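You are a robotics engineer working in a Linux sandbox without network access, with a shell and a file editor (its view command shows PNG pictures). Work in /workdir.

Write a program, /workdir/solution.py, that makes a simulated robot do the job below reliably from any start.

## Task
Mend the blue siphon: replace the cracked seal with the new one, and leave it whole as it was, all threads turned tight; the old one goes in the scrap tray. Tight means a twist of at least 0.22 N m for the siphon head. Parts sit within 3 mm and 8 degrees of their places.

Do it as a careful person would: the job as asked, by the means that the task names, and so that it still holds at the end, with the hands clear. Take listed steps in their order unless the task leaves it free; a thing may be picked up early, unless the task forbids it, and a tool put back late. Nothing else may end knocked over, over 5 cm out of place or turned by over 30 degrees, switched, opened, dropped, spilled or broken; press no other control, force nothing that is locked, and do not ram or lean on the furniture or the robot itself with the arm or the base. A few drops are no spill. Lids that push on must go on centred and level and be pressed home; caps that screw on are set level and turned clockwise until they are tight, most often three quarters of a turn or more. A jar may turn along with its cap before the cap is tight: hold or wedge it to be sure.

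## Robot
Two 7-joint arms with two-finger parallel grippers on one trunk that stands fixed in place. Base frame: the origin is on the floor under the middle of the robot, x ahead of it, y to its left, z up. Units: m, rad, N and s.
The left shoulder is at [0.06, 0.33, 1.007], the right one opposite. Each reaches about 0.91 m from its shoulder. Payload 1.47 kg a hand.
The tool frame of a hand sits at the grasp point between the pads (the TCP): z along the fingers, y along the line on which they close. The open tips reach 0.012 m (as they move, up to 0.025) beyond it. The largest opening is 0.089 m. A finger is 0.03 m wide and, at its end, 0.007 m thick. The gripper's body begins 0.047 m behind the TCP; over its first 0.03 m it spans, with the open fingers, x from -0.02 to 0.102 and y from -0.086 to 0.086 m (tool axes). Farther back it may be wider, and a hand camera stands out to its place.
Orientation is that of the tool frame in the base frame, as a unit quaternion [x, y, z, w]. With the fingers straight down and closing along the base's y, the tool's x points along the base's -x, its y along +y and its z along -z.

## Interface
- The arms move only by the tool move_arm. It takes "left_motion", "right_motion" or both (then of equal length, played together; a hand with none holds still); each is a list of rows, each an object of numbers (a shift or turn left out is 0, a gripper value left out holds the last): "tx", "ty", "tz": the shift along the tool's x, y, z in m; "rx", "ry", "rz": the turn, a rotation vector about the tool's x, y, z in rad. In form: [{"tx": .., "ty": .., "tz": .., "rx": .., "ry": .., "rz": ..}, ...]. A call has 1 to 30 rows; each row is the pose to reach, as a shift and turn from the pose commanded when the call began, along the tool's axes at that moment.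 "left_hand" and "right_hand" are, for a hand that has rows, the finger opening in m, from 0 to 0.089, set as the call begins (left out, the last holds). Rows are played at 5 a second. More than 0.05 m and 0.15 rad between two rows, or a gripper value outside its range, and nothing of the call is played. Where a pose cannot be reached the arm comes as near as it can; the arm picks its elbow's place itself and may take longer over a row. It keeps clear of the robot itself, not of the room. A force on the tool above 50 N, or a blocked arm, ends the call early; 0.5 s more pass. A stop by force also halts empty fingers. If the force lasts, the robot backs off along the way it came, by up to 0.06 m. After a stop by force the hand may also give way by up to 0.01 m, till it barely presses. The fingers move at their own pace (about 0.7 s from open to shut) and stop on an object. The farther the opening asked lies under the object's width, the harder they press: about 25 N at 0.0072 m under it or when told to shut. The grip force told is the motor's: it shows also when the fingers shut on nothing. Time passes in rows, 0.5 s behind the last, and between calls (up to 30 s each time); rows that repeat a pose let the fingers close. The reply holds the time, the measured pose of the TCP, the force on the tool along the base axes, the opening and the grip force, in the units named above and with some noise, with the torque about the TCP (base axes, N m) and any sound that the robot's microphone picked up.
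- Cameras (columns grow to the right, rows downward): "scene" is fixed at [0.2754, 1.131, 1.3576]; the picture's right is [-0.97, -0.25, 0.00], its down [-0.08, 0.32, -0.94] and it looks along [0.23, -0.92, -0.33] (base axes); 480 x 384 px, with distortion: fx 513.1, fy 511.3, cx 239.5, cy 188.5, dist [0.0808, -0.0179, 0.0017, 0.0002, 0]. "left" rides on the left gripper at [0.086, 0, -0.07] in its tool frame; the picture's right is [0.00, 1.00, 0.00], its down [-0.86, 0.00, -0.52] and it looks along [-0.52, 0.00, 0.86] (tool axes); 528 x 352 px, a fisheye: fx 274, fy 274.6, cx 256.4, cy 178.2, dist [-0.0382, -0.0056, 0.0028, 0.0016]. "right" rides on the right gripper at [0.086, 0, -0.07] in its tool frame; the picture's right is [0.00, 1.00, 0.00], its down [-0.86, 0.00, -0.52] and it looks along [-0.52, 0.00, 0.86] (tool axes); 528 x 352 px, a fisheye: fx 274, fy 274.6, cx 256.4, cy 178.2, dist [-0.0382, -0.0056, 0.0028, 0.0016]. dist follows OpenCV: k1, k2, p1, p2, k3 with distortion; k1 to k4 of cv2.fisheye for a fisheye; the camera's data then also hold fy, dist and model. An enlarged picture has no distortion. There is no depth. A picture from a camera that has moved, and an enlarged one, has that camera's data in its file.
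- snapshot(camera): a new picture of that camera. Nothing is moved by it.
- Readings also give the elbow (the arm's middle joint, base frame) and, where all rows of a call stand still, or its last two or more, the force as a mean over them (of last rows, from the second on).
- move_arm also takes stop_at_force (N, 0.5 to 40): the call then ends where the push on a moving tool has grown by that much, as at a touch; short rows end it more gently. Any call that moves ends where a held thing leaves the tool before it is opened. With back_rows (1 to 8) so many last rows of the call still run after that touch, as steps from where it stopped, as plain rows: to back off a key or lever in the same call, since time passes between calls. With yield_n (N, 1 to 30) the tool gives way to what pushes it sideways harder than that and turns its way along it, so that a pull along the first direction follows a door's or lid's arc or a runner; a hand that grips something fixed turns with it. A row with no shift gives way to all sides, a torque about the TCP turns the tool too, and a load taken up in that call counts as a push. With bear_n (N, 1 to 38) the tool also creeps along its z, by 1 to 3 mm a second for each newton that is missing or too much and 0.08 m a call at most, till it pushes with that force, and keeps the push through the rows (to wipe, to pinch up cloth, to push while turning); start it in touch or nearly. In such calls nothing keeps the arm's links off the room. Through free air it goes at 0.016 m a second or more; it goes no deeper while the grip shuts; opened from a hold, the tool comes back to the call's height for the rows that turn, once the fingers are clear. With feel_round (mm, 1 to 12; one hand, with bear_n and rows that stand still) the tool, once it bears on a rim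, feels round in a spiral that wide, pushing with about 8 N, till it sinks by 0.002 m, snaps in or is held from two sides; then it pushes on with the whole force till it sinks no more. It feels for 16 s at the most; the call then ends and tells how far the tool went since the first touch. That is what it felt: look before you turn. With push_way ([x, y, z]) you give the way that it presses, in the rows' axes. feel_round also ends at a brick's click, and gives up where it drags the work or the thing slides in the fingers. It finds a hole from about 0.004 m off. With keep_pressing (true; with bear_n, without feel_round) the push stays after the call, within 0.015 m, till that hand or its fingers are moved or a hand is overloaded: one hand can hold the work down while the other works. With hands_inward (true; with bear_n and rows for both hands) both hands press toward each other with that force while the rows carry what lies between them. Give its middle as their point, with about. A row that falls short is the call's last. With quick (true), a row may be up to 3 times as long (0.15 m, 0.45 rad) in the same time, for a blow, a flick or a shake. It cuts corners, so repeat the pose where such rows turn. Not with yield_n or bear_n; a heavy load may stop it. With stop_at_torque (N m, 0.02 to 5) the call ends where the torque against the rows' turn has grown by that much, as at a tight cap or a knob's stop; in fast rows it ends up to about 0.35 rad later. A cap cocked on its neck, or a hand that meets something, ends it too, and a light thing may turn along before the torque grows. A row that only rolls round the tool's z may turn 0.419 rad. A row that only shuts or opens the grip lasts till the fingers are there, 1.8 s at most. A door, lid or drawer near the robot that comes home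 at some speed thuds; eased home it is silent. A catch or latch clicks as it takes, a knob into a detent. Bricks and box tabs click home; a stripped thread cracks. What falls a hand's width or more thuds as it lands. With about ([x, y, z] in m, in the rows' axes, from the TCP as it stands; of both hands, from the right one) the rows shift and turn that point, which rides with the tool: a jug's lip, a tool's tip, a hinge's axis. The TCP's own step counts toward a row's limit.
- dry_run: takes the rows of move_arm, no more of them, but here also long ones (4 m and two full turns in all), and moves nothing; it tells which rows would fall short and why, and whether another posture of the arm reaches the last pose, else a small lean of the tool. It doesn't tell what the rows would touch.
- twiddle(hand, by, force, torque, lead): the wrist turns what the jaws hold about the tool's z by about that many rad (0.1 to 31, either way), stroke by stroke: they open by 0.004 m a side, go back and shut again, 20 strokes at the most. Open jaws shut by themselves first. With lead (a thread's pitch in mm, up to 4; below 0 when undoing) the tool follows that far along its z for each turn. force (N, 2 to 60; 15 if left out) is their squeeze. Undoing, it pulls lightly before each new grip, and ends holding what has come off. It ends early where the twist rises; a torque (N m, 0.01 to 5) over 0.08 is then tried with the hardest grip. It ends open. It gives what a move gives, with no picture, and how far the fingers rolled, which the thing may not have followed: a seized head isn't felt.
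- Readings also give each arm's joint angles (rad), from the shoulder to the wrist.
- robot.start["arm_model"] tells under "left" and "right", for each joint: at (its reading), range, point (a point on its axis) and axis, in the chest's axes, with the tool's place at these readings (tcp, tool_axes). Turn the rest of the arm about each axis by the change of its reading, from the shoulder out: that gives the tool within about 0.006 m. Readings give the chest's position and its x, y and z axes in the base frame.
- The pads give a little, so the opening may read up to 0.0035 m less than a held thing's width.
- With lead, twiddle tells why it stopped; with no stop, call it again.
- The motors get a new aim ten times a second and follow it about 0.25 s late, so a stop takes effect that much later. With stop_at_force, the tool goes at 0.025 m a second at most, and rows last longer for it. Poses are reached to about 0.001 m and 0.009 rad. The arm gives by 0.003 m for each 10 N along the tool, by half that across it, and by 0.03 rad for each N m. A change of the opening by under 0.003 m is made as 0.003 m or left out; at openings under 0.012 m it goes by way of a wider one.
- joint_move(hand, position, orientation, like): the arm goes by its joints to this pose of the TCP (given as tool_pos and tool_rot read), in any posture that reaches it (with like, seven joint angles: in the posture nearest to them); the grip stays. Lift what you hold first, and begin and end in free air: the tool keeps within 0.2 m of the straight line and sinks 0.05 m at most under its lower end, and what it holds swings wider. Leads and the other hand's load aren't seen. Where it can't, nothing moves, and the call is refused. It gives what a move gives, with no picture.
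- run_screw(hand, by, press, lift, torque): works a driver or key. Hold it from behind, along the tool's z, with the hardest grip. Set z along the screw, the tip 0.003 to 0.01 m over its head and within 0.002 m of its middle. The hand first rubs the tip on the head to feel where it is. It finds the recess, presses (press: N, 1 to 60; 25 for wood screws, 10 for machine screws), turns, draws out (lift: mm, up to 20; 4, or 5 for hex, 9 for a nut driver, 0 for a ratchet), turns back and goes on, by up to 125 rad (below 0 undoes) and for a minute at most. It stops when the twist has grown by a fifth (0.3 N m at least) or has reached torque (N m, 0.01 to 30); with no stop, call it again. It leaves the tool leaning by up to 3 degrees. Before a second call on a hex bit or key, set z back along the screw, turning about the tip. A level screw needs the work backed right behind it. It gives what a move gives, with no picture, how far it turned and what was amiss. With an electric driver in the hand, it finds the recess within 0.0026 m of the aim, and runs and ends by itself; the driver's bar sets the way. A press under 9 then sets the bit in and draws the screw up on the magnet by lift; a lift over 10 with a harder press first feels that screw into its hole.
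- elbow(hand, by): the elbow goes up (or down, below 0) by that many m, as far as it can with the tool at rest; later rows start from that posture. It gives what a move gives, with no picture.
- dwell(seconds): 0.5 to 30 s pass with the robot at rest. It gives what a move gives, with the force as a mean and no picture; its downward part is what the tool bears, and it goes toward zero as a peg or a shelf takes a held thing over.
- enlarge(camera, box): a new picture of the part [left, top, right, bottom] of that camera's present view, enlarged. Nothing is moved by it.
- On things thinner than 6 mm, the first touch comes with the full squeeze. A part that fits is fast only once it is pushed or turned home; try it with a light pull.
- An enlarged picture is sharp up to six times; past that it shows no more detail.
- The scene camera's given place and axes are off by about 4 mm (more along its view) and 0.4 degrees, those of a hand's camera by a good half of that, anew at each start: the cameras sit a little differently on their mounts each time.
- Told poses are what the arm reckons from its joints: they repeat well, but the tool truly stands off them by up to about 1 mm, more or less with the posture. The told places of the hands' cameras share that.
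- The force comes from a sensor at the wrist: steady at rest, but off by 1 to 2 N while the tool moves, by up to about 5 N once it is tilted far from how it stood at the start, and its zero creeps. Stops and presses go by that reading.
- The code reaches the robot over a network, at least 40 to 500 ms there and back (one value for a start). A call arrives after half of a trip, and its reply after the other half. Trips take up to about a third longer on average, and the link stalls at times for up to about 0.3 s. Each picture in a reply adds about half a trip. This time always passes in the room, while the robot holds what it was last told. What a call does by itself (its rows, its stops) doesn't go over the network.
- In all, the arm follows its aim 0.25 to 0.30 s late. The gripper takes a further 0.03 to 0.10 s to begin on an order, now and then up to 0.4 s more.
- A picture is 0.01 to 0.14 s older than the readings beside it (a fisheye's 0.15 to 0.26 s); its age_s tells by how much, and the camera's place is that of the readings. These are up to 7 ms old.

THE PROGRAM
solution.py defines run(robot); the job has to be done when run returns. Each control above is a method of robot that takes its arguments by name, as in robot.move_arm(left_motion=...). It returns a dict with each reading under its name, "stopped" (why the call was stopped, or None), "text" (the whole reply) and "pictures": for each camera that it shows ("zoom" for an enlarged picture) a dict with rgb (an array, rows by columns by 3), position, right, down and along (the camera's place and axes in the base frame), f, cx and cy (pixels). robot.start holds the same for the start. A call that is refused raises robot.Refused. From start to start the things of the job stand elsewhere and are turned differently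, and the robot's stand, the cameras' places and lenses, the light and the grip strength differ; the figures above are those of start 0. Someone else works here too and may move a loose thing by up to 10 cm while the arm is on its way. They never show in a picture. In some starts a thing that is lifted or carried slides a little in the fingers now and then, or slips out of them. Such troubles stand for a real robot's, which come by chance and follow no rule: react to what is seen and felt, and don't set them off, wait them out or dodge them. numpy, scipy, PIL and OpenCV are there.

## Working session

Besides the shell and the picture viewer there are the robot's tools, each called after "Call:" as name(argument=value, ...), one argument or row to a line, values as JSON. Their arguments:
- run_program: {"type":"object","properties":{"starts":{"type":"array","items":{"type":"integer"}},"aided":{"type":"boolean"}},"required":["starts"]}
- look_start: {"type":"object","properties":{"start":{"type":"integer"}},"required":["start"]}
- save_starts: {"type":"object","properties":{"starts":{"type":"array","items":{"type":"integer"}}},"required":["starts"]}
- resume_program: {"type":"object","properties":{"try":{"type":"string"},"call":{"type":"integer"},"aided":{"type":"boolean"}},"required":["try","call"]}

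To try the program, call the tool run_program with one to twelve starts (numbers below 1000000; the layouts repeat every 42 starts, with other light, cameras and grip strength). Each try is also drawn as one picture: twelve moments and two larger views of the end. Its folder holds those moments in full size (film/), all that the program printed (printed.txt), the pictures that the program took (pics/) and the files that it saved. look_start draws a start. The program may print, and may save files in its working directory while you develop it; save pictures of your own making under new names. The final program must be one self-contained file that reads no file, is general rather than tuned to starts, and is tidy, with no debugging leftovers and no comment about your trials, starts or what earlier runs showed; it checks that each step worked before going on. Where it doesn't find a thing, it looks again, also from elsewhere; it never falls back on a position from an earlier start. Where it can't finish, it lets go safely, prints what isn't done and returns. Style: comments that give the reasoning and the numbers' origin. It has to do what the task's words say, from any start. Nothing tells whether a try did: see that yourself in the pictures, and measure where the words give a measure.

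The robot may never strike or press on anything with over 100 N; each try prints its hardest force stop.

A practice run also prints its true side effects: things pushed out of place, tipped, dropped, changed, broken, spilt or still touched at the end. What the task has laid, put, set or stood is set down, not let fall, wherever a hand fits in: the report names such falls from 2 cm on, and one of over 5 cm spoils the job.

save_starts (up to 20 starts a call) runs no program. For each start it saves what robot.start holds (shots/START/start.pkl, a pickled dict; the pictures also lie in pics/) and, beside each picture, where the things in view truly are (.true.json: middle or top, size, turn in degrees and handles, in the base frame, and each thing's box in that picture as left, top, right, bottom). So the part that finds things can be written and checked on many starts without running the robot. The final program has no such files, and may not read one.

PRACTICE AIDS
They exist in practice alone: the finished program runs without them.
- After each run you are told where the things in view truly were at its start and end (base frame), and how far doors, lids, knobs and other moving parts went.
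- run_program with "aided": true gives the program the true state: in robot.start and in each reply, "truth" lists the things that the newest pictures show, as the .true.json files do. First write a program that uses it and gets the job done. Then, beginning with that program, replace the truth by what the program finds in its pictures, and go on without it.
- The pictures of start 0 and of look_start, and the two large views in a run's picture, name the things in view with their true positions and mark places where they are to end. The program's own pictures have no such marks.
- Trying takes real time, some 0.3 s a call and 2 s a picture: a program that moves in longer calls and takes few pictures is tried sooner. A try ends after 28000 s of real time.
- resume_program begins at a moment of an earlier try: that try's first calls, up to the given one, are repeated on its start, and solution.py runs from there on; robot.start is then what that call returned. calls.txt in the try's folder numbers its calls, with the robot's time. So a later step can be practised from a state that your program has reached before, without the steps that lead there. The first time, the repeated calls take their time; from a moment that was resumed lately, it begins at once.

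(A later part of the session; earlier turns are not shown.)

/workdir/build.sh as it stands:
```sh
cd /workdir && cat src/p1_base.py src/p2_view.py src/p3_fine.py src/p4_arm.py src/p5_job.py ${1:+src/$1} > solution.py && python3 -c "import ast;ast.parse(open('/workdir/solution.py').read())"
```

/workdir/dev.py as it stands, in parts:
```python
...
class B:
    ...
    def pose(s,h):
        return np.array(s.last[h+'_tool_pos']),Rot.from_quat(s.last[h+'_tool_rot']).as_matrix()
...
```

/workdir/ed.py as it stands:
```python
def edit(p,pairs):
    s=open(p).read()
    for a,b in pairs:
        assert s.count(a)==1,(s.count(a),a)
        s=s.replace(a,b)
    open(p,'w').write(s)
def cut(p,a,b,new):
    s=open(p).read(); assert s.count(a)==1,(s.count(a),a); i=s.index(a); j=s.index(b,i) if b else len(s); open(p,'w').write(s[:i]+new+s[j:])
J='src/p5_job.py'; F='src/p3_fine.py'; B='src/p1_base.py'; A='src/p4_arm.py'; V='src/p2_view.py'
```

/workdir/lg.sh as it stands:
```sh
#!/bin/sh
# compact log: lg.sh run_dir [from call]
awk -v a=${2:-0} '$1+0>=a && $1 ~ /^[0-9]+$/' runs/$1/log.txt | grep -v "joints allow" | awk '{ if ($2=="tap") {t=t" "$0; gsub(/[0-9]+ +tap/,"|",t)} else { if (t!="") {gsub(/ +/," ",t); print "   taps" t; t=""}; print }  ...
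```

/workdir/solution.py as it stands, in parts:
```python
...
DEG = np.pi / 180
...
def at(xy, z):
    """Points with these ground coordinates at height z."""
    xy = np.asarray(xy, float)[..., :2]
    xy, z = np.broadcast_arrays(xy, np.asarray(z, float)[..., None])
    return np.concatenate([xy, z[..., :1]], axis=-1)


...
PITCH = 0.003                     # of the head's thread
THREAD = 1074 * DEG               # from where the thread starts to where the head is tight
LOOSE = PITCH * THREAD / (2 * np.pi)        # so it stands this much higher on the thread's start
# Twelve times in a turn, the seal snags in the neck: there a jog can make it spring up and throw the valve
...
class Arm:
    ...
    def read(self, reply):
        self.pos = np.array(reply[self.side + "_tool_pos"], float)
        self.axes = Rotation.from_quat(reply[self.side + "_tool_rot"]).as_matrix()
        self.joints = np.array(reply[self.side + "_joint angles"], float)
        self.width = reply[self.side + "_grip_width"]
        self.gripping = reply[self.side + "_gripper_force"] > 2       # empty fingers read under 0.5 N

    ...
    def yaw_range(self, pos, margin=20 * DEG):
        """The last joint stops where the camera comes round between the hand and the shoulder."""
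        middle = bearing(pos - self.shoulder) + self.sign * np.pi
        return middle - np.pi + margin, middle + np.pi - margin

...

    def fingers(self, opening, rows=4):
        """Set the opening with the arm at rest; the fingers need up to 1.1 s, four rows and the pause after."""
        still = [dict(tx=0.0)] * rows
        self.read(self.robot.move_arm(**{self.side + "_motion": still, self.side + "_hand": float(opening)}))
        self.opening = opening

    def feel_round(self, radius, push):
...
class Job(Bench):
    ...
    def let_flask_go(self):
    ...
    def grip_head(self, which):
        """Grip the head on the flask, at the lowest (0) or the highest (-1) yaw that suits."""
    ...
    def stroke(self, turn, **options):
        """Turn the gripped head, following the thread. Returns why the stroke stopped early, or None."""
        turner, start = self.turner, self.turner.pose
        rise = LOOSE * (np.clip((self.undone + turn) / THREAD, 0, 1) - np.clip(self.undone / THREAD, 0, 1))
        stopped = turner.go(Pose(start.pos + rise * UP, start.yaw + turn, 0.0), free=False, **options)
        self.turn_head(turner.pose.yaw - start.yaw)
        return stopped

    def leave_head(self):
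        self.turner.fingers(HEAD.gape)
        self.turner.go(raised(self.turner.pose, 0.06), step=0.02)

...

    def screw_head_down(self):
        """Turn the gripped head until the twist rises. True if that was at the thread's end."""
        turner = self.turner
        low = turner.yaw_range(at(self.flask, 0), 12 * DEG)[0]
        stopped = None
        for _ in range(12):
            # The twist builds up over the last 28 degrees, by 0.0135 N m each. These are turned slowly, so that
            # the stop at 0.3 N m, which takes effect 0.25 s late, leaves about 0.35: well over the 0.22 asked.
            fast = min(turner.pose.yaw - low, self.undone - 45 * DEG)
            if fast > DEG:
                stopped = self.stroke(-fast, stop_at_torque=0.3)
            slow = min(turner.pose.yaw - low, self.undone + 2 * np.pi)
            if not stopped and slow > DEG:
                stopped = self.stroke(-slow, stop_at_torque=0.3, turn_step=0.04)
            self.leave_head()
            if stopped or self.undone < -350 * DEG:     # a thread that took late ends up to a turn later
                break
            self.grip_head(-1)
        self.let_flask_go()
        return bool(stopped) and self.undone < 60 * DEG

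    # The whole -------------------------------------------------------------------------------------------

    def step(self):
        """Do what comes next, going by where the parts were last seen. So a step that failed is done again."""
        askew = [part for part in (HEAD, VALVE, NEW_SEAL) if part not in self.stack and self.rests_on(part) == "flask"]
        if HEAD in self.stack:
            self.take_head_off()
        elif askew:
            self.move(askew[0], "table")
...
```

```bash
cd /workdir; for n in 95 98; do echo "=== $n"; sh lg.sh 060_start$n 100 260 | grep -v "^[0-9]* look" ; done; grep -c KICK runs/060_*/log.txt
```

```text
=== 95
123 lower left -> -0.30
128 choose_hand valve table -> ('left', 202, 0)
140 take left valve -> True
145 lower left -> 0.20
150 move valve table -> None
150 choose_hand cracked seal tray -> ('left', 222, 0)
161 ! left stopped in row 4 (left hand): the force on the tool passed its limit at 50 N (the readings are from after the stop); the commanded pose is now the measured one []
163 take left cracked seal -> True
172 lower left -> -1.20
180 move cracked seal tray -> None
180 choose_hand new seal flask -> ('right', -310, -8)
191 calibrate right new seal -> [array([ 0.8, -1. , -0.3]), array([-0.3, 1.1, 0.7])]
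202 take right new seal -> True
202 seating_yaw right -> -291
206 seating_yaw right -> -261
211 lower right -> 6.70
 taps | 6.70 | 6.60 | 6.60 | 6.50 | 7.00 | -0.10
226 move new seal flask -> None
226 choose_hand valve flask -> ('right', -96, 0)
238 take right valve -> True
238 seating_yaw right -> -95
242 seating_yaw right -> -95
246 lower right -> -0.00
 taps | -0.00
251 move valve flask -> None
266 take left head -> True
287 lower left -> 6.80
 taps | 6.80
288 ! left stopped in row 3 (left hand): it sank and bears again, or is held from two sides; the commanded pose is now the measured one [('the left tool went since the first touch', [0.001, -0.0006, -0.006])]
 taps | 0.30
289 set_head_on -> True
292 leave_head -> 943
302 leave_head -> 763
312 leave_head -> 583
322 leave_head -> 403
332 leave_head -> 223
343 leave_head -> 43
350 ! left stopped in row 18 (left hand): the torque grew by the amount asked; the commanded pose is now the measured one []
352 leave_head -> 4
356 screw_head_down -> True
358 calls 358
=== 98
110 lower left -> -0.20
115 choose_hand valve table -> ('left', 239, 0)
130 take left valve -> True
136 lower left -> -0.10
143 move valve table -> None
143 choose_hand cracked seal tray -> ('left', 19, 0)
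156 take left cracked seal -> True
165 lower left -> -0.00
173 move cracked seal tray -> None
173 choose_hand new seal flask -> ('left', 39, 0)
187 take left new seal -> True
187 seating_yaw left -> 26
191 seating_yaw left -> 26
196 lower left -> 0.10
 taps | 0.10
201 move new seal flask -> None
201 choose_hand valve flask -> ('left', 70, 0)
215 take left valve -> True
215 seating_yaw left -> 69
219 seating_yaw left -> 69
223 lower left -> -0.20
 taps | -0.20
228 move valve flask -> None
239 ! left stopped in row 1 (left hand): the force on the tool passed its limit at 50 N (the readings are from after the stop); the commanded pose is now the measured one []
241 take left head -> True
262 lower left -> 0.30
 taps | 0.30
263 set_head_on -> True
266 leave_head -> 960
276 leave_head -> 781
286 leave_head -> 601
296 leave_head -> 421
306 leave_head -> 241
316 leave_head -> 61
325 ! left stopped in row 12 (left hand): the torque grew by the amount asked; the commanded pose is now the measured one []
327 leave_head -> -19
331 screw_head_down -> True
333 calls 333
runs/060_start100/log.txt:1
runs/060_start89/log.txt:0
runs/060_start90/log.txt:0
runs/060_start91/log.txt:0
runs/060_start92/log.txt:1
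runs/060_start93/log.txt:0
runs/060_start94/log.txt:1
runs/060_start95/log.txt:0
runs/060_start96/log.txt:0
runs/060_start97/log.txt:1
runs/060_start98/log.txt:0
runs/060_start99/log.txt:0
```

```bash
cd /workdir; for n in 89 90 91 92 93 94 95 96 97 98 99 100; do echo "=== $n $(grep -E 'leave_head' runs/060_start$n/log.txt | awk '{printf "%s ",$NF}')"; grep -E "torque grew" runs/060_start$n/moves.txt | sed 's/ q\[.*el\[[^]]*\]//' | cut -c1-170; grep -E "look . head" runs/060_start$n/log.txt | tail -1 | sed 's/ \+/ /g'; grep -E "recover|scan|untwist|KICK" runs/060_start$n/log.txt | cut -c1-200; done
```

```text
=== 89 251 431 611 791 971 815 635 455 275 95 5 
326 t596.0 l n29 [0.5148, 0.063, 0.9461] yaw 71.0 tilt 0.2 F[0.0, 0.5, 0.1] T[-0.05, 0.03, -0.13] w0.0488 25.0 stopped in row 19 (left hand): the torque grew by the amoun
245 look l head yaw 171 [536.1 -64. 774.9] y 141.4 lean 0 q [0.78] dguess [ 0.1 -0.1 -0.1] err [ 0.1 0. -0.1] 141.00 0
=== 90 286 466 646 826 1006 1030 850 670 490 310 130 3 
316 t579.1 r n21 [0.48, -0.0474, 0.9456] yaw 98.7 tilt 0.3 F[0.4, -0.5, 0.2] T[-0.07, -0.04, -0.15] w0.0488 27.4 stopped in row 20 (right hand): the torque grew by the am
224 look r head yaw -229 [ 632.5 -263.4 775.5] y -49.2 lean 0 q [0.87] dguess [-0.4 0.3 0.5] err [-0.5 0.6 0.5] -49.00 0
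=== 91 320 500 680 860 1040 884 704 524 344 164 2 
363 t642.5 r n27 [0.4523, -0.0242, 0.9462] yaw 67.6 tilt 0.3 F[-0.9, -0.1, 0.8] T[-0.08, -0.03, -0.12] w0.0488 28.3 stopped in row 20 (right hand): the torque grew by the
281 look r head yaw -107 [ 533. -135.6 776. ] y -107.3 lean 0 q [0.73] dguess [0.1 0.2 1. ] err [0. 1.4 1. ] -107.00 0
217 scan right valve    -> [array([685.2, -57.7, 740. ]), array([629.2, -32.7, 740. ]), array([546.3, -33.7, 740. ])]
223 recover -> None
=== 92 237 417 597 777 957 801 621 441 261 81 2 
324 t589.4 l n21 [0.5636, 0.0437, 0.9457] yaw 83.0 tilt 0.2 F[-0.5, 0.3, 0.2] T[-0.03, -0.11, -0.12] w0.0488 27.9 stopped in row 20 (left hand): the torque grew by the am
242 look l head yaw 292 [ 526. -100.2 775.1] y -67.9 lean 0 q [0.84] dguess [0.1 0. 0.1] err [1. 0.8 0.1] -68.00 0
215 KICK [0. 4. 0. 1.] ([0.563, 0.044, 0.92], 0, [0.574, -0.01, 0.974], 1, 215) [0.525, -0.101, 0.775]
236 scan left head    -> [array([525.4, -96.7, 740. ]), array([507.1, -44. , 740. ])]
=== 93 237 417 597 777 957 801 621 441 261 81 5 
332 t584.3 l n21 [0.3973, 0.0113, 0.9463] yaw 72.2 tilt -0.2 F[-0.2, 1.3, 0.0] T[-0.1, 0.02, -0.06] w0.0488 25.3 stopped in row 19 (left hand): the torque grew by the amo
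250 look l head yaw 238 [ 543.4 -169.2 775.1] y -72.1 lean 0 q [0.74] dguess [-0.3 -0.2 0.1] err [-0.6 -1.2 0.1] -72.00 0
132 recover -> None
=== 94 204 384 564 744 924 768 588 408 228 48 1 
306 t606.7 l n20 [0.4465, 0.1525, 0.9463] yaw 120.7 tilt 0.3 F[0.3, -1.0, 0.0] T[-0.05, -0.19, -0.11] w0.0485 25.1 stopped in row 20 (left hand): the torque grew by the a
225 look l head yaw 247 [500.7 31.4 775. ] y -113.6 lean 0 q [0.84] dguess [ 0.1 -0. -0. ] err [ 0.7 0.4 -0. ] -113.00 0
208 KICK [0. 5. 0. 0.] ([0.447, 0.153, 0.92], 0, [0.425, 0.104, 0.973], 0, 208) [0.5, 0.031, 0.775]
=== 95 198 378 558 738 918 1098 943 763 583 403 223 43 4 
350 t715.6 l n20 [0.5944, 0.0449, 0.9456] yaw 125.1 tilt -0.2 F[0.4, 0.8, -0.2] T[-0.03, 0.09, -0.12] w0.0488 27.7 stopped in row 18 (left hand): the torque grew by the a
258 look l head yaw 202 [ 604.2 -110.9 774.9] y 21.7 lean 0 q [0.76] dguess [ 0.1 -0.3 -0.1] err [-0.8 0.1 -0.1] 22.00 0
=== 96 306 486 666 846 1026 870 690 510 330 150 -12 
308 t589.2 r n16 [0.4561, -0.1287, 0.9461] yaw 56.8 tilt -0.2 F[-1.2, 0.0, 1.5] T[0.1, 0.0, -0.39] w0.0479 24.0 stopped in row 10 (right hand): the torque grew by the amo
225 look r head yaw -68 [ 668.6 -210. 774.6] y -68.0 lean 0 q [0.89] dguess [-0.3 -0.1 -0.4] err [-0.4 -1. -0.4] -68.00 0
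=== 97 230 410 590 770 950 975 794 614 434 254 74 2 
342 t632.9 l n22 [0.5001, 0.1573, 0.9463] yaw 98.1 tilt 0.0 F[-0.2, -2.0, 0.4] T[0.07, -0.03, -0.07] w0.0488 27.4 stopped in row 20 (left hand): the torque grew by the am
250 look l head yaw 129 [619.8 -8.5 774.7] y -51.1 lean 0 q [0.79] dguess [-0.8 0.3 -0.3] err [-1.2 -0.5 -0.3] -51.00 0
6 untwist left [ 2.6 -0.4 -1.9  1.3 -0.4  1.7 -2.5] -> [ 0.2  0.2  0.2  1.3 -0.   1.6 -2.8] [-0.1  0.4  0.1]
214 scan left valve    -> [array([561.2, -23.7, 740. ])]
234 KICK [0. 4. 0. 0.] ([0.5, 0.157, 0.92], 0, [0.543, 0.192, 0.973], 0, 234) [0.621, -0.008, 0.775]
=== 98 216 396 576 756 936 960 781 601 421 241 61 -19 
325 t725.5 l n18 [0.5518, 0.1369, 0.9462] yaw 91.1 tilt 0.2 F[-1.4, 0.1, 0.7] T[0.04, -0.11, -0.28] w0.0488 27.8 stopped in row 12 (left hand): the torque grew by the amo
233 look l head yaw 128 [657. -52.7 775.2] y -51.9 lean 0 q [0.83] dguess [0.6 0.3 0.2] err [1. 0.3 0.2] -52.00 0
=== 99 299 479 659 839 1019 864 684 504 324 144 -25 
379 t723.3 r n18 [0.3801, -0.0724, 0.946] yaw 61.8 tilt 0.2 F[-1.1, 0.5, 0.7] T[-0.01, -0.1, -0.13] w0.0484 27.8 stopped in row 14 (right hand): the torque grew by the am
296 look r head yaw -52 [ 516. -213.2 775.8] y -51.6 lean 0 q [0.78] dguess [ 0.1 -0.2 0.8] err [-1. -0.2 0.8] -52.00 0
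207 scan right valve    -> [array([ 593.5, -239. ,  740. ])]
240 recover -> None
=== 100 190 370 550 730 910 1090 934 754 574 394 214 34 3 
340 t630.3 l n20 [0.4187, 0.0433, 0.946] yaw 122.5 tilt 0.3 F[-0.1, -0.7, -0.3] T[-0.01, 0.06, -0.3] w0.0481 25.1 stopped in row 15 (left hand): the torque grew by the am
248 look l head yaw 91 [407.8 -84.1 775.3] y -59.4 lean 0 q [0.74] dguess [ 0.1 -0.4 0.3] err [-0.2 0.9 0.3] -59.00 0
223 KICK [0. 5. 0. 1.] ([0.42, 0.042, 0.92], 0, [0.441, -0.01, 0.974], 1, 223) [0.408, -0.085, 0.775]
```

```bash
cd /workdir; f(){ awk -v a=$2 -v b=$3 '$1>=a && $1<=b' runs/060_start$1/moves.txt | sed 's/ q\[.*el\[[^]]*\]//' | cut -c1-200; }; echo 95; f 95 155 164; sh lg.sh 060_start95 150 200 | head -4; echo 98; f 98 233 243;  sh lg.sh 060_start98 228 200 | head -4; echo; f 98 257 268; f 98 320 328; echo 99; f 99 374 381; echo 100; f 100 325 342; echo 96; f 96 303 310
```

```text
95
156 t323.6 l n2 [0.5948, 0.0439, 0.9834] yaw -137.9 tilt -0.0 F[0.0, 0.6, 0.2] T[-0.07, 0.02, -0.01] w0.0515 0.2  []
159 t327.5 l n5 [0.595, 0.0445, 0.9627] yaw -138.1 tilt -0.0 F[-0.1, 0.2, 0.1] T[-0.02, 0.01, 0.0] w0.0515 0.1  []
160 t329.3 l n5 [0.5962, 0.0442, 0.9441] yaw -138.1 tilt 0.0 F[0.1, 0.3, 0.1] T[-0.03, 0.04, -0.01] w0.0515 0.0  []
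161 t331.6 l n4 [0.5954, 0.0437, 0.9444] yaw -138.1 tilt -0.1 F[-0.4, -0.8, 0.3] T[-0.07, 0.05, -0.01] w0.0305 4.3 stopped in row 4 (left hand): the force on the tool passed its limit at 50 N (the rea
162 t333.4 l n5 [0.5956, 0.0436, 0.9568] yaw -138.1 tilt 0.0 F[-0.2, 0.3, 0.1] T[-0.03, 0.0, -0.01] w0.0305 3.9  []
163 t335.1 l n4 [0.5956, 0.044, 0.9894] yaw -138.1 tilt 0.0 F[0.0, 0.1, -0.1] T[0.0, 0.02, 0.01] w0.0305 4.0  []
164 t337.9 l n6 [0.705, 0.129, 0.9906] yaw -138.1 tilt 0.0 F[0.2, 0.1, 0.2] T[-0.02, 0.05, 0.0] w0.0305 4.1  []
150 look l valve yaw 220 [551.9 149.2 752.7] y 57.9 lean 0 q [0.85] dg [-0.5 1.1 0.2] err [-0.1 1.2 0.7] 0.00 0
150 move valve table -> None
150 choose_hand cracked seal tray -> ('left', 222, 0)
155 look l cracked seal yaw 222 [595.5 44.3 919.5] q [0.88] dg [ 0.5 -0.1 -0.5] err [-0.5 0.3 -0.5] -58.00 0
98
234 t503.5 l n2 [0.6567, -0.0529, 0.8423] yaw 128.2 tilt -0.2 F[-0.1, 0.0, -0.5] T[0.01, -0.02, 0.0] w0.0756 0.0  []
237 t508.9 l n9 [0.6572, -0.053, 0.8023] yaw 128.0 tilt 0.0 F[-0.5, -0.1, -0.4] T[0.02, -0.06, 0.01] w0.0756 0.1  []
238 t510.9 l n5 [0.6569, -0.0525, 0.7823] yaw 128.2 tilt -0.1 F[-0.4, -0.1, -0.5] T[0.02, -0.04, 0.01] w0.0756 0.1  []
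239 t512.3 l n4 [0.6574, -0.0522, 0.7833] yaw 128.2 tilt -0.0 F[-0.5, 0.1, -0.2] T[0.0, -0.02, 0.01] w0.0488 16.6 stopped in row 1 (left hand): the force on the tool passed its limit at 50 N (the read
240 t514.3 l n5 [0.6575, -0.052, 0.7954] yaw 128.2 tilt -0.0 F[0.1, 0.1, -1.6] T[-0.02, 0.02, 0.0] w0.0488 16.3  []
241 t516.2 l n4 [0.6584, -0.0516, 0.8287] yaw 128.3 tilt -0.1 F[-0.3, -0.1, -1.4] T[0.02, -0.03, 0.01] w0.0488 16.4  []
242 t518.9 l n8 [0.6203, -0.0275, 1.0159] yaw 128.3 tilt -0.1 F[-0.7, -0.1, -1.4] T[0.02, -0.09, 0.01] w0.0488 16.9  []
243 t522.0 l n10 [0.5404, 0.191, 1.015] yaw 103.9 tilt 0.3 F[-0.2, 0.1, -1.2] T[-0.01, -0.03, 0.0] w0.0488 16.6  []
228 look l valve yaw 69 [553.7 137.5 934.8] y -169.5 lean 0 q [0.99] dg [ 0.4 0.4 -0.7] err [ 0.7 0.5 -1.2] 121.00 0
228 move valve flask -> None
233 look l head yaw 128 [657. -52.7 775.2] y -51.9 lean 0 q [0.83] dg [0.6 0.3 0.2] err [1. 0.3 0.2] -52.00 0
239 ! left stopped in row 1 (left hand): the force on the tool passed its limit at 50 N (the readings are from after the stop); the commanded pose is now the measured one []

258 t547.6 l n1 [0.5401, 0.1918, 1.0207] yaw 104.2 tilt -0.0 F[0.0, 0.0, -1.2] T[0.0, -0.01, 0.0] w0.0488 16.3  []
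259 t549.4 l n3 [0.5538, 0.138, 1.0203] yaw 104.2 tilt 0.1 F[-0.2, 0.1, -1.2] T[-0.02, -0.03, 0.0] w0.0488 16.6  []
260 t552.0 l n8 [0.5533, 0.138, 0.9802] yaw 104.2 tilt -0.1 F[-0.4, -0.1, -1.0] T[0.03, -0.05, 0.0] w0.0488 16.5  []
261 t554.1 l n5 [0.5533, 0.1382, 0.9662] yaw 104.2 tilt 0.1 F[-0.3, -0.3, -1.2] T[0.05, -0.03, 0.0] w0.0488 16.1  []
262 t557.8 l n23 [0.5528, 0.1381, 0.9556] yaw 104.2 tilt 0.1 F[-0.8, 0.1, -0.2] T[-0.02, -0.03, 0.02] w0.0488 17.1 stopped in row 13 (left hand): the force on the tool changed by as much as was asked;
263 t559.6 l n4 [0.5527, 0.1381, 0.9556] yaw 104.2 tilt 0.1 F[-0.6, -0.1, -0.4] T[-0.01, -0.01, 0.0] w0.0488 27.1  []
264 t563.6 l n15 [0.5524, 0.1385, 0.9547] yaw -9.2 tilt -0.0 F[-1.6, 0.2, -1.6] T[-0.03, -0.01, 0.04] w0.0488 27.6  []
265 t565.9 l n4 [0.5537, 0.1382, 0.9547] yaw -9.2 tilt 0.0 F[0.0, 0.0, -0.6] T[0.0, 0.0, 0.0] w0.0764 0.0  []
266 t567.5 l n3 [0.5527, 0.1384, 1.0144] yaw -9.2 tilt 0.0 F[0.2, 0.0, -0.5] T[0.0, 0.03, 0.0] w0.076 0.0  []
267 t568.8 l n1 [0.5525, 0.1382, 1.0136] yaw -9.2 tilt 0.0 F[-0.1, -0.1, -0.6] T[0.02, -0.01, 0.0] w0.0764 0.2  []
268 t572.2 l n12 [0.5529, 0.1383, 1.0135] yaw 84.7 tilt 0.1 F[-0.1, 0.2, -0.4] T[-0.02, -0.01, 0.0] w0.0764 0.1  []
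320 t710.4 l n8 [0.5529, 0.1379, 0.9653] yaw 170.5 tilt -0.0 F[0.0, 0.0, -0.8] T[0.01, 0.02, 0.01] w0.0764 0.1  []
321 t712.4 l n5 [0.5532, 0.1378, 0.946] yaw 171.1 tilt -0.0 F[-0.4, -0.1, -0.5] T[0.02, -0.06, 0.0] w0.0764 0.0  []
322 t714.6 l n4 [0.5533, 0.1379, 0.9466] yaw 171.1 tilt 0.0 F[-0.2, 0.3, 1.5] T[0.05, 0.02, 0.0] w0.0488 27.5  []
323 t716.1 l n2 [0.5531, 0.1378, 0.9465] yaw 155.2 tilt 0.1 F[1.6, -0.7, 1.7] T[-0.03, 0.04, 0.05] w0.0488 28.0  []
324 t721.9 l n18 [0.5529, 0.1376, 0.9462] yaw 114.7 tilt 0.1 F[-1.2, -1.4, 2.5] T[0.05, -0.04, 0.32] w0.0488 28.1  []
325 t725.5 l n18 [0.5518, 0.1369, 0.9462] yaw 91.1 tilt 0.2 F[-1.4, 0.1, 0.7] T[0.04, -0.11, -0.28] w0.0488 27.8 stopped in row 12 (left hand): the torque grew by the amount asked; the commanded pose 
326 t727.8 l n4 [0.552, 0.1369, 0.9463] yaw 91.8 tilt 0.2 F[-0.4, -0.1, -0.5] T[0.03, -0.05, 0.0] w0.0764 0.0  []
327 t729.4 l n3 [0.5523, 0.1375, 1.006] yaw 91.8 tilt 0.2 F[-0.4, 0.3, -0.4] T[-0.03, -0.05, 0.0] w0.076 0.0  []
328 t731.6 r n4 [0.5503, 0.1355, 0.8845] yaw 72.5 tilt -90.2 F[0.3, -0.3, -0.6] T[0.1, -0.03, 0.04] w0.0752 0.1  []
99
374 t706.4 r n9 [0.3798, -0.0736, 0.9658] yaw -129.6 tilt -0.1 F[-0.5, -0.3, 0.6] T[0.03, -0.07, -0.01] w0.0763 0.0  []
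375 t708.1 r n5 [0.3804, -0.0735, 0.9468] yaw -129.1 tilt 0.0 F[-0.5, 0.0, 0.6] T[-0.01, -0.07, -0.01] w0.0763 0.0  []
376 t710.1 r n4 [0.3803, -0.0734, 0.9471] yaw -129.1 tilt 0.1 F[-1.0, 0.2, 0.8] T[0.02, -0.08, -0.01] w0.0487 25.5  []
377 t713.5 r n13 [0.3804, -0.0734, 0.9463] yaw 131.9 tilt 0.0 F[-1.7, -1.8, 1.8] T[-0.22, 0.02, 0.05] w0.0487 25.3  []
378 t719.0 r n18 [0.3801, -0.0734, 0.9459] yaw 92.1 tilt -0.0 F[-0.3, -0.8, 0.8] T[0.0, -0.04, 0.3] w0.0487 25.4  []
379 t723.3 r n18 [0.3801, -0.0724, 0.946] yaw 61.8 tilt 0.2 F[-1.1, 0.5, 0.7] T[-0.01, -0.1, -0.13] w0.0484 27.8 stopped in row 14 (right hand): the torque grew by the amount asked; the commanded pose
380 t725.0 r n4 [0.3801, -0.0724, 0.946] yaw 62.5 tilt 0.1 F[-0.6, 0.0, 0.6] T[-0.01, -0.08, -0.01] w0.076 0.1  []
381 t726.6 r n4 [0.3798, -0.0726, 1.0062] yaw 62.5 tilt -0.0 F[-0.4, 0.0, 0.8] T[-0.02, -0.06, -0.01] w0.076 0.0  []
100
325 t594.5 l n11 [0.4193, 0.0435, 1.0073] yaw 153.4 tilt -0.1 F[-0.1, -0.4, 0.1] T[0.05, -0.01, 0.01] w0.0756 0.0  []
326 t596.9 l n8 [0.4199, 0.0434, 0.9663] yaw 153.2 tilt -0.2 F[0.0, -0.4, -0.2] T[0.07, 0.01, 0.0] w0.0756 0.0  []
327 t598.6 l n5 [0.4189, 0.0437, 0.9475] yaw 153.2 tilt -0.2 F[0.0, -0.3, -0.2] T[0.04, 0.02, 0.01] w0.0756 0.1  []
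328 t600.5 l n4 [0.4187, 0.0433, 0.9478] yaw 153.8 tilt -0.2 F[-0.9, -2.1, 0.9] T[0.06, 0.09, -0.01] w0.0481 25.1  []
329 t603.5 l n11 [0.4194, 0.0435, 0.947] yaw 69.3 tilt -0.1 F[-0.4, -0.7, 2.8] T[0.09, 0.03, -0.04] w0.0481 25.0  []
330 t606.4 l n11 [0.4199, 0.0425, 0.9465] yaw -15.4 tilt -0.1 F[2.9, -2.7, 1.8] T[0.02, 0.12, 0.02] w0.0481 24.8  []
331 t608.1 l n5 [0.4198, 0.0423, 0.9464] yaw -26.5 tilt -0.2 F[2.7, -2.7, 1.7] T[-0.28, 0.15, 0.05] w0.0481 24.1  []
332 t610.7 l n4 [0.42, 0.0422, 0.9464] yaw -26.7 tilt -0.2 F[-0.2, -0.5, -0.3] T[0.07, 0.0, 0.01] w0.0756 0.0  []
333 t612.2 l n4 [0.4188, 0.0432, 1.0055] yaw -26.2 tilt -0.2 F[0.1, -0.2, -0.3] T[0.03, 0.03, 0.0] w0.0756 0.1  []
334 t613.2 l n1 [0.4197, 0.0436, 1.0054] yaw -26.5 tilt 0.1 F[0.6, -0.3, -0.3] T[0.03, 0.09, 0.01] w0.0756 0.0  []
335 t616.3 l n12 [0.4192, 0.0435, 1.0053] yaw 67.7 tilt -0.1 F[0.1, -0.5, -0.3] T[0.07, 0.04, 0.0] w0.0756 0.0  []
336 t619.2 l n11 [0.4191, 0.0425, 1.0055] yaw 153.4 tilt -0.2 F[0.1, -0.3, -0.2] T[0.03, 0.03, 0.01] w0.0756 0.0  []
337 t621.8 l n9 [0.4196, 0.0433, 0.9656] yaw 153.3 tilt -0.2 F[0.0, -0.2, 0.3] T[0.02, 0.02, 0.0] w0.0756 0.0  []
338 t623.5 l n5 [0.4193, 0.0437, 0.9456] yaw 153.4 tilt -0.0 F[0.0, -0.3, 0.0] T[0.04, 0.02, -0.01] w0.0756 0.1  []
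339 t625.5 l n4 [0.419, 0.0433, 0.9463] yaw 153.4 tilt 0.1 F[-0.7, -3.4, 1.0] T[-0.01, 0.03, -0.04] w0.0481 25.2  []
340 t630.3 l n20 [0.4187, 0.0433, 0.946] yaw 122.5 tilt 0.3 F[-0.1, -0.7, -0.3] T[-0.01, 0.06, -0.3] w0.0481 25.1 stopped in row 15 (left hand): the torque grew by the amount asked; the commanded pose
341 t632.0 l n4 [0.419, 0.0435, 0.9462] yaw 122.8 tilt 0.3 F[0.0, -0.2, -0.2] T[0.01, 0.02, 0.01] w0.0756 0.0  []
342 t633.6 l n4 [0.4188, 0.0437, 1.0058] yaw 122.9 tilt 0.3 F[0.1, -0.2, -0.3] T[0.02, 0.03, 0.0] w0.0756 0.0  []
96
303 t574.7 r n9 [0.4557, -0.1286, 0.9664] yaw -141.1 tilt -0.1 F[0.2, -0.2, 0.4] T[0.02, 0.03, 0.01] w0.0756 0.0  []
304 t576.4 r n5 [0.4556, -0.1297, 0.9461] yaw -141.1 tilt -0.1 F[0.0, -0.1, 0.2] T[0.02, 0.02, 0.01] w0.0756 0.1  []
305 t578.3 r n4 [0.4553, -0.1291, 0.9473] yaw -141.1 tilt 0.3 F[-0.3, 1.7, 2.6] T[0.1, -0.06, -0.01] w0.0479 25.2  []
306 t581.8 r n14 [0.4558, -0.1281, 0.9465] yaw 113.9 tilt 0.1 F[-0.2, 2.4, 2.7] T[0.03, 0.03, 0.04] w0.0479 25.5  []
307 t585.9 r n17 [0.4563, -0.1282, 0.9462] yaw 75.6 tilt -0.3 F[1.1, 2.5, 2.7] T[-0.05, 0.07, 0.23] w0.0479 24.8  []
308 t589.2 r n16 [0.4561, -0.1287, 0.9461] yaw 56.8 tilt -0.2 F[-1.2, 0.0, 1.5] T[0.1, 0.0, -0.39] w0.0479 24.0 stopped in row 10 (right hand): the torque grew by the amount asked; the commanded pose 
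309 t591.1 r n4 [0.4562, -0.1282, 0.9458] yaw 57.8 tilt -0.3 F[0.0, -0.3, 0.2] T[0.04, 0.01, 0.0] w0.0764 0.1  []
310 t592.4 r n3 [0.4564, -0.1284, 1.0066] yaw 57.8 tilt -0.3 F[0.1, -0.3, 0.2] T[0.04, 0.02, 0.0] w0.0764 0.1  []
```

```bash
cd /workdir; f(){ awk -v a=$2 -v b=$3 '$1>=a && $1<=b' runs/060_start$1/moves.txt | sed 's/ q\[.*el\[[^]]*\]//' | grep " $4 n" | cut -c1-150; }; echo 100; f 100 249 292 l | awk '$0 ~ /w0.04/' | cut -c1-140 ; sh lg.sh 060_start100 240 200 | head -14;  echo 96; f 96 226 262 r | awk '$0 ~ /w0.04/' | cut -c1-140; for n in 89 90 91 92 93 94 95 96 97 98 99 100; do echo $n $(grep -E "w0.04[78]" runs/060_start$n/moves.txt | sed 's/.* w0.0\([0-9]*\) .*/\1/' | uniq | tr '\n' ' '); done
```

```text
100
254 t449.8 l n4 [0.4072, -0.0842, 0.7829] yaw 120.7 tilt 0.2 F[-0.1, -0.3, -0.1] T[0.03, 0.02, 0.0] w0.0487 16.4  []
255 t451.5 l n5 [0.4082, -0.0838, 0.7941] yaw 120.7 tilt 0.2 F[0.0, -0.3, -0.8] T[0.03, 0.02, -0.01] w0.0487 16.0  []
256 t453.1 l n4 [0.4083, -0.0844, 0.8276] yaw 120.5 tilt -0.0 F[0.0, -0.4, -1.3] T[0.05, 0.01, -0.01] w0.0487 16.0  []
257 t455.4 l n8 [0.4069, -0.0832, 1.0162] yaw 120.6 tilt -0.0 F[0.2, -0.4, -1.2] T[0.05, 0.04, -0.01] w0.0483 14.8  []
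258 t457.7 l n8 [0.3973, 0.0926, 1.015] yaw 113.6 tilt 0.1 F[0.0, -0.6, -0.9] T[0.08, 0.02, 0.0] w0.0483 14.4  []
259 t458.8 l n1 [0.3965, 0.093, 1.0062] yaw 113.1 tilt -0.1 F[0.2, -0.3, -0.8] T[0.04, 0.06, -0.01] w0.0483 14.5  []
264 t466.1 l n1 [0.3968, 0.0929, 1.0059] yaw 113.1 tilt -0.1 F[0.3, -0.4, -1.0] T[0.05, 0.07, -0.01] w0.0483 14.8  []
270 t475.3 l n1 [0.397, 0.0931, 1.0055] yaw 113.6 tilt 0.0 F[0.0, -0.3, -0.7] T[0.02, 0.02, -0.01] w0.0483 15.1  []
273 t478.0 l n1 [0.3957, 0.0941, 1.0198] yaw 113.6 tilt 0.0 F[-0.2, -0.3, -1.3] T[0.04, 0.0, 0.0] w0.0483 15.2  []
274 t479.4 l n3 [0.4176, 0.0444, 1.02] yaw 113.5 tilt 0.2 F[-0.2, -0.4, -1.1] T[0.05, -0.01, 0.01] w0.0483 15.2  []
275 t482.0 l n9 [0.418, 0.0438, 0.9804] yaw 113.5 tilt 0.2 F[0.0, -0.5, -1.1] T[0.06, 0.01, 0.0] w0.0483 15.5  []
276 t483.7 l n5 [0.4177, 0.0442, 0.966] yaw 113.5 tilt -0.2 F[0.2, -0.4, -0.9] T[0.05, 0.05, 0.0] w0.0483 14.7  []
277 t485.5 l n23 [0.4179, 0.0442, 0.964] yaw 113.5 tilt -0.2 F[0.3, -0.1, 0.3] T[0.01, 0.02, 0.0] w0.0483 14.3 stopped in row 5 (left hand):
278 t488.7 l n3 [0.4194, 0.0433, 0.9578] yaw 113.6 tilt -0.3 F[-0.3, 0.1, 0.8] T[0.1, 0.02, -0.02] w0.0481 15.1 stopped in row 3 (left hand)
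279 t490.3 l n4 [0.4194, 0.0433, 0.9579] yaw 113.6 tilt -0.3 F[0.2, -0.6, -0.6] T[0.02, 0.01, 0.0] w0.0481 27.1  []
280 t494.6 l n18 [0.4197, 0.0426, 0.9567] yaw -26.9 tilt -0.3 F[2.2, -1.9, -0.4] T[0.28, -0.09, 0.02] w0.0481 27.5  []
288 t510.8 l n4 [0.419, 0.0428, 0.9536] yaw 153.5 tilt 0.2 F[-0.3, -2.0, 0.9] T[-0.07, 0.04, -0.05] w0.0481 24.9  []
289 t513.9 l n12 [0.4197, 0.0431, 0.9528] yaw 59.3 tilt 0.2 F[-0.3, -2.8, -0.3] T[-0.02, 0.05, 0.0] w0.0481 25.6  []
290 t516.9 l n11 [0.42, 0.0427, 0.9523] yaw -26.8 tilt -0.1 F[-0.6, -2.6, -0.1] T[-0.01, 0.03, 0.05] w0.0481 25.5  []
242 look l valve yaw 292 [418.6 42.2 934.7] y -179.6 lean 0 q [0.93] dg [ 0.1 -0.9 -0.8] err [-0.4 0.2 -1.3] 120.00 0
242 move valve flask -> None
248 look l head yaw 91 [407.8 -84.1 775.3] y -59.4 lean 0 q [0.74] dg [ 0.1 -0.4 0.3] err [-0.2 0.9 0.3] -59.00 0
256 take left head -> True
261 look l valve yaw 113 [418.1 43. 935. ] y -179.6 lean 0 q [0.93] dg [-0.4 0.7 -0.5] err [-0.9 1. -1. ] 120.00 0
266 look l valve yaw 113 [418.1 43. 935.5] y -179.6 lean 0 q [0.98] dg [-0. 0.1 -0. ] err [-0.9 1. -0.5] 120.00 0
272 look l valve yaw 113 [417.2 43.3 935.9] y -179.6 lean 0 q [0.99] dg [-0.9 0.3 0.4] err [-0.8 1.3 -0.1] 120.00 0
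277 lower left -> 9.20
 taps | 9.20
278 ! left stopped in row 3 (left hand): it sank and bears again, or is held from two sides; the commanded pose is now the measured one [('the left tool went since the first touch', [0.0011, -0.0011, 
 taps | 3.00
279 set_head_on -> True
282 leave_head -> 934
292 leave_head -> 754
96
231 t410.3 r n4 [0.6684, -0.2101, 0.7828] yaw -68.2 tilt -0.3 F[0.3, 0.0, 0.5] T[-0.02, 0.01, -0.01] w0.0486 16.5  []
232 t412.0 r n5 [0.6685, -0.21, 0.7946] yaw -68.2 tilt -0.3 F[0.1, 0.3, -0.6] T[-0.05, 0.02, -0.01] w0.0486 16.8  []
233 t413.5 r n4 [0.6683, -0.2101, 0.8272] yaw -68.2 tilt -0.3 F[0.4, 0.1, -0.7] T[-0.02, 0.06, -0.01] w0.0486 16.2  []
234 t416.0 r n8 [0.668, -0.2101, 1.0065] yaw -68.2 tilt 0.2 F[0.2, 0.1, -0.5] T[-0.01, 0.03, 0.0] w0.0486 16.9  []
235 t418.8 r n10 [0.4315, -0.1816, 1.0056] yaw -116.2 tilt 0.1 F[0.1, 0.1, -0.6] T[-0.02, 0.03, 0.01] w0.0486 16.4  []
240 t426.0 r n1 [0.4324, -0.1796, 1.006] yaw -116.2 tilt 0.1 F[0.1, 0.0, -0.7] T[-0.01, 0.02, 0.0] w0.0486 15.8  []
246 t435.0 r n1 [0.4324, -0.1798, 1.0056] yaw -116.7 tilt 0.1 F[0.2, 0.1, -0.6] T[-0.02, 0.03, 0.0] w0.0486 16.2  []
249 t437.6 r n1 [0.4318, -0.1798, 1.0194] yaw -116.8 tilt 0.1 F[0.1, 0.1, -0.9] T[-0.02, 0.01, 0.0] w0.0486 16.2  []
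250 t438.8 r n3 [0.4558, -0.1295, 1.0201] yaw -116.7 tilt 0.2 F[0.1, 0.1, -0.8] T[-0.01, 0.01, 0.0] w0.0486 16.0  []
251 t441.1 r n8 [0.4557, -0.1301, 0.9791] yaw -116.2 tilt 0.0 F[0.3, 0.0, -0.7] T[-0.01, 0.04, 0.0] w0.0486 16.1  []
252 t442.8 r n5 [0.4553, -0.1301, 0.9658] yaw -116.7 tilt 0.0 F[-0.1, 0.0, -0.7] T[-0.01, -0.01, 0.0] w0.0486 16.3  []
253 t444.9 r n23 [0.4557, -0.1301, 0.9631] yaw -116.7 tilt 0.0 F[0.2, -0.3, 0.1] T[0.03, 0.0, 0.0] w0.0486 15.8 stopped in row 7 (right hand
254 t462.8 r n3 [0.4551, -0.1294, 0.9562] yaw -117.5 tilt 0.4 F[1.5, 2.7, 7.9] T[0.06, -0.04, 0.02] w0.0483 16.0  [('the right tool went sin
255 t464.2 r n4 [0.4551, -0.1295, 0.9562] yaw -117.3 tilt 0.4 F[2.0, 2.9, 7.5] T[0.14, -0.04, 0.03] w0.0483 27.1  []
256 t467.6 r n13 [0.455, -0.129, 0.9553] yaw 142.6 tilt -0.1 F[2.5, 3.8, 7.6] T[0.11, -0.04, 0.05] w0.0483 27.2  []
257 t470.9 r n13 [0.4556, -0.1291, 0.9545] yaw 40.2 tilt -0.1 F[4.2, 3.4, 7.3] T[0.09, -0.04, 0.04] w0.0483 26.4  []
89 488
90 488
91 488
92 488
93 488
94 488 485
95 488
96 486 483 479
97 488
98 488
99 487 48 487 484
100 487 483 481
```

```bash
cd /workdir; grep "passed its limit" runs/*/moves.txt | sed 's/ q\[.*el\[[^]]*\]//; s/runs.//; s/.moves.txt//' | sed 's/(the readings.*//' | cut -c1-260; grep -h "239" runs/060_start98/calls.txt | cut -c1-400
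```

```text
057_start57:433 t790.2 r n5 [0.3783, -0.0658, 0.9574] yaw 81.9 tilt 0.1 F[0.0, -0.3, -1.0] T[0.01, 0.0, 0.02] w0.0488 15.8 stopped in row 1 (right hand): the force on the tool passed its limit at 50 N 
058_start73:236 t483.6 l n23 [0.5445, 0.0744, 0.9565] yaw 121.7 tilt -0.0 F[-0.1, 0.1, -0.5] T[-0.02, 0.07, -0.01] w0.0231 20.7 stopped in row 14 (left hand): the force on the tool passed its limit at 50 N 
059_start81:275 t585.6 r n30 [0.5014, -0.0302, 0.9553] yaw -49.0 tilt 0.0 F[0.2, 1.1, 1.0] T[-0.18, 0.04, 0.01] w0.0224 8.6 stopped in row 14 (right hand): the force on the tool passed its limit at 50 N 
060_start95:161 t331.6 l n4 [0.5954, 0.0437, 0.9444] yaw -138.1 tilt -0.1 F[-0.4, -0.8, 0.3] T[-0.07, 0.05, -0.01] w0.0305 4.3 stopped in row 4 (left hand): the force on the tool passed its limit at 50 N 
060_start98:239 t512.3 l n4 [0.6574, -0.0522, 0.7833] yaw 128.2 tilt -0.0 F[-0.5, 0.1, -0.2] T[0.0, -0.02, 0.01] w0.0488 16.6 stopped in row 1 (left hand): the force on the tool passed its limit at 50 N 
239 512.3 s move_arm
```

```bash
cd /workdir; python3 - <<'E'
from ed import *
cut(J,'    def screw_head_down(self):','    # The whole ---','''    def screw_head_down(self):
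        """Turn the gripped head until the wrist reads TIGHT. True if that was at the thread's end."""
        turner, twist = self.turner, 0.0
        low = turner.yaw_range(at(self.flask, 0), 12 * DEG)[0]
        for _ in range(40):
            if turner.pose.yaw < low + 3 * DEG:
                self.leave_head()
                self.grip_head(-1)
            # The thread runs freely up to its last 28 degrees. From there on, no step is longer than would
            # take the twist 0.05 N m past TIGHT, so that neither the head nor the flask slips in the fingers.
            turn = max(self.undone - 35 * DEG, (TIGHT + 0.05 - twist) / STIFFNESS)
            stopped = self.stroke(-min(turn, turner.pose.yaw - low), stop_at_torque=1.5 * TIGHT - turner.twist)
            twist = 1.5 * TIGHT if "torque" in (stopped or "") else max(twist, turner.twist)
            if twist > TIGHT or self.undone < -2 * np.pi:       # a thread that took late ends up to a turn later
                break
        self.leave_head()
        self.let_flask_go()
        return twist > TIGHT and self.undone < 60 * DEG

''')
edit(B,[('''LOOSE = PITCH''','''STIFFNESS = 0.0135 / DEG          # N m: how the twist rises as the head comes to bear on the seal
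TIGHT = 0.31                      # N m: the 0.22 asked, the thread's own drag of 0.04, and 0.05 for the sensor
LOOSE = PITCH''')])
edit(A,[('''        self.width = reply[self.side + "_grip_width"]
''','''        self.twist = reply[self.side + "_ft_torque"][2]               # against a clockwise turn
        self.width = reply[self.side + "_grip_width"]
'''),
('''    def fingers(self, opening, rows=4):
        """Set the opening with the arm at rest; the fingers need up to 1.1 s, four rows and the pause after."""
        still = [dict(tx=0.0)] * rows
        self.read(self.robot.move_arm(**{self.side + "_motion": still, self.side + "_hand": float(opening)}))
        self.opening = opening
''','''    def fingers(self, opening):
        """Set the opening with the arm at rest; the fingers need up to 1.1 s, four rows and the pause after."""
        self.opening = float(opening)
        for _ in range(2):          # a jolt may stop the call, and the fingers with it
            reply = self.robot.move_arm(**{self.side + "_motion": [dict(tx=0.0)] * 4, self.side + "_hand": self.opening})
            self.read(reply)
            if not reply["stopped"]:
                break
            self.aim_pos, self.aim_axes = self.pos, self.axes
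''')])
E
grep -n "turn_step\|rows=" src/p*.py; sh build.sh; awk 'length>120' solution.py
```

```text
src/p4_arm.py:126:    def go(self, goal, step=0.035, turn_step=ROW_TURN, free=True, opening=None, **options):
src/p4_arm.py:130:        count = int(np.ceil(max(np.linalg.norm(goal.pos - start.pos) / step, turn / turn_step, 1e-9)))
            reply = self.robot.move_arm(**{self.side + "_motion": [dict(tx=0.0)] * 4, self.side + "_hand": self.opening})
```

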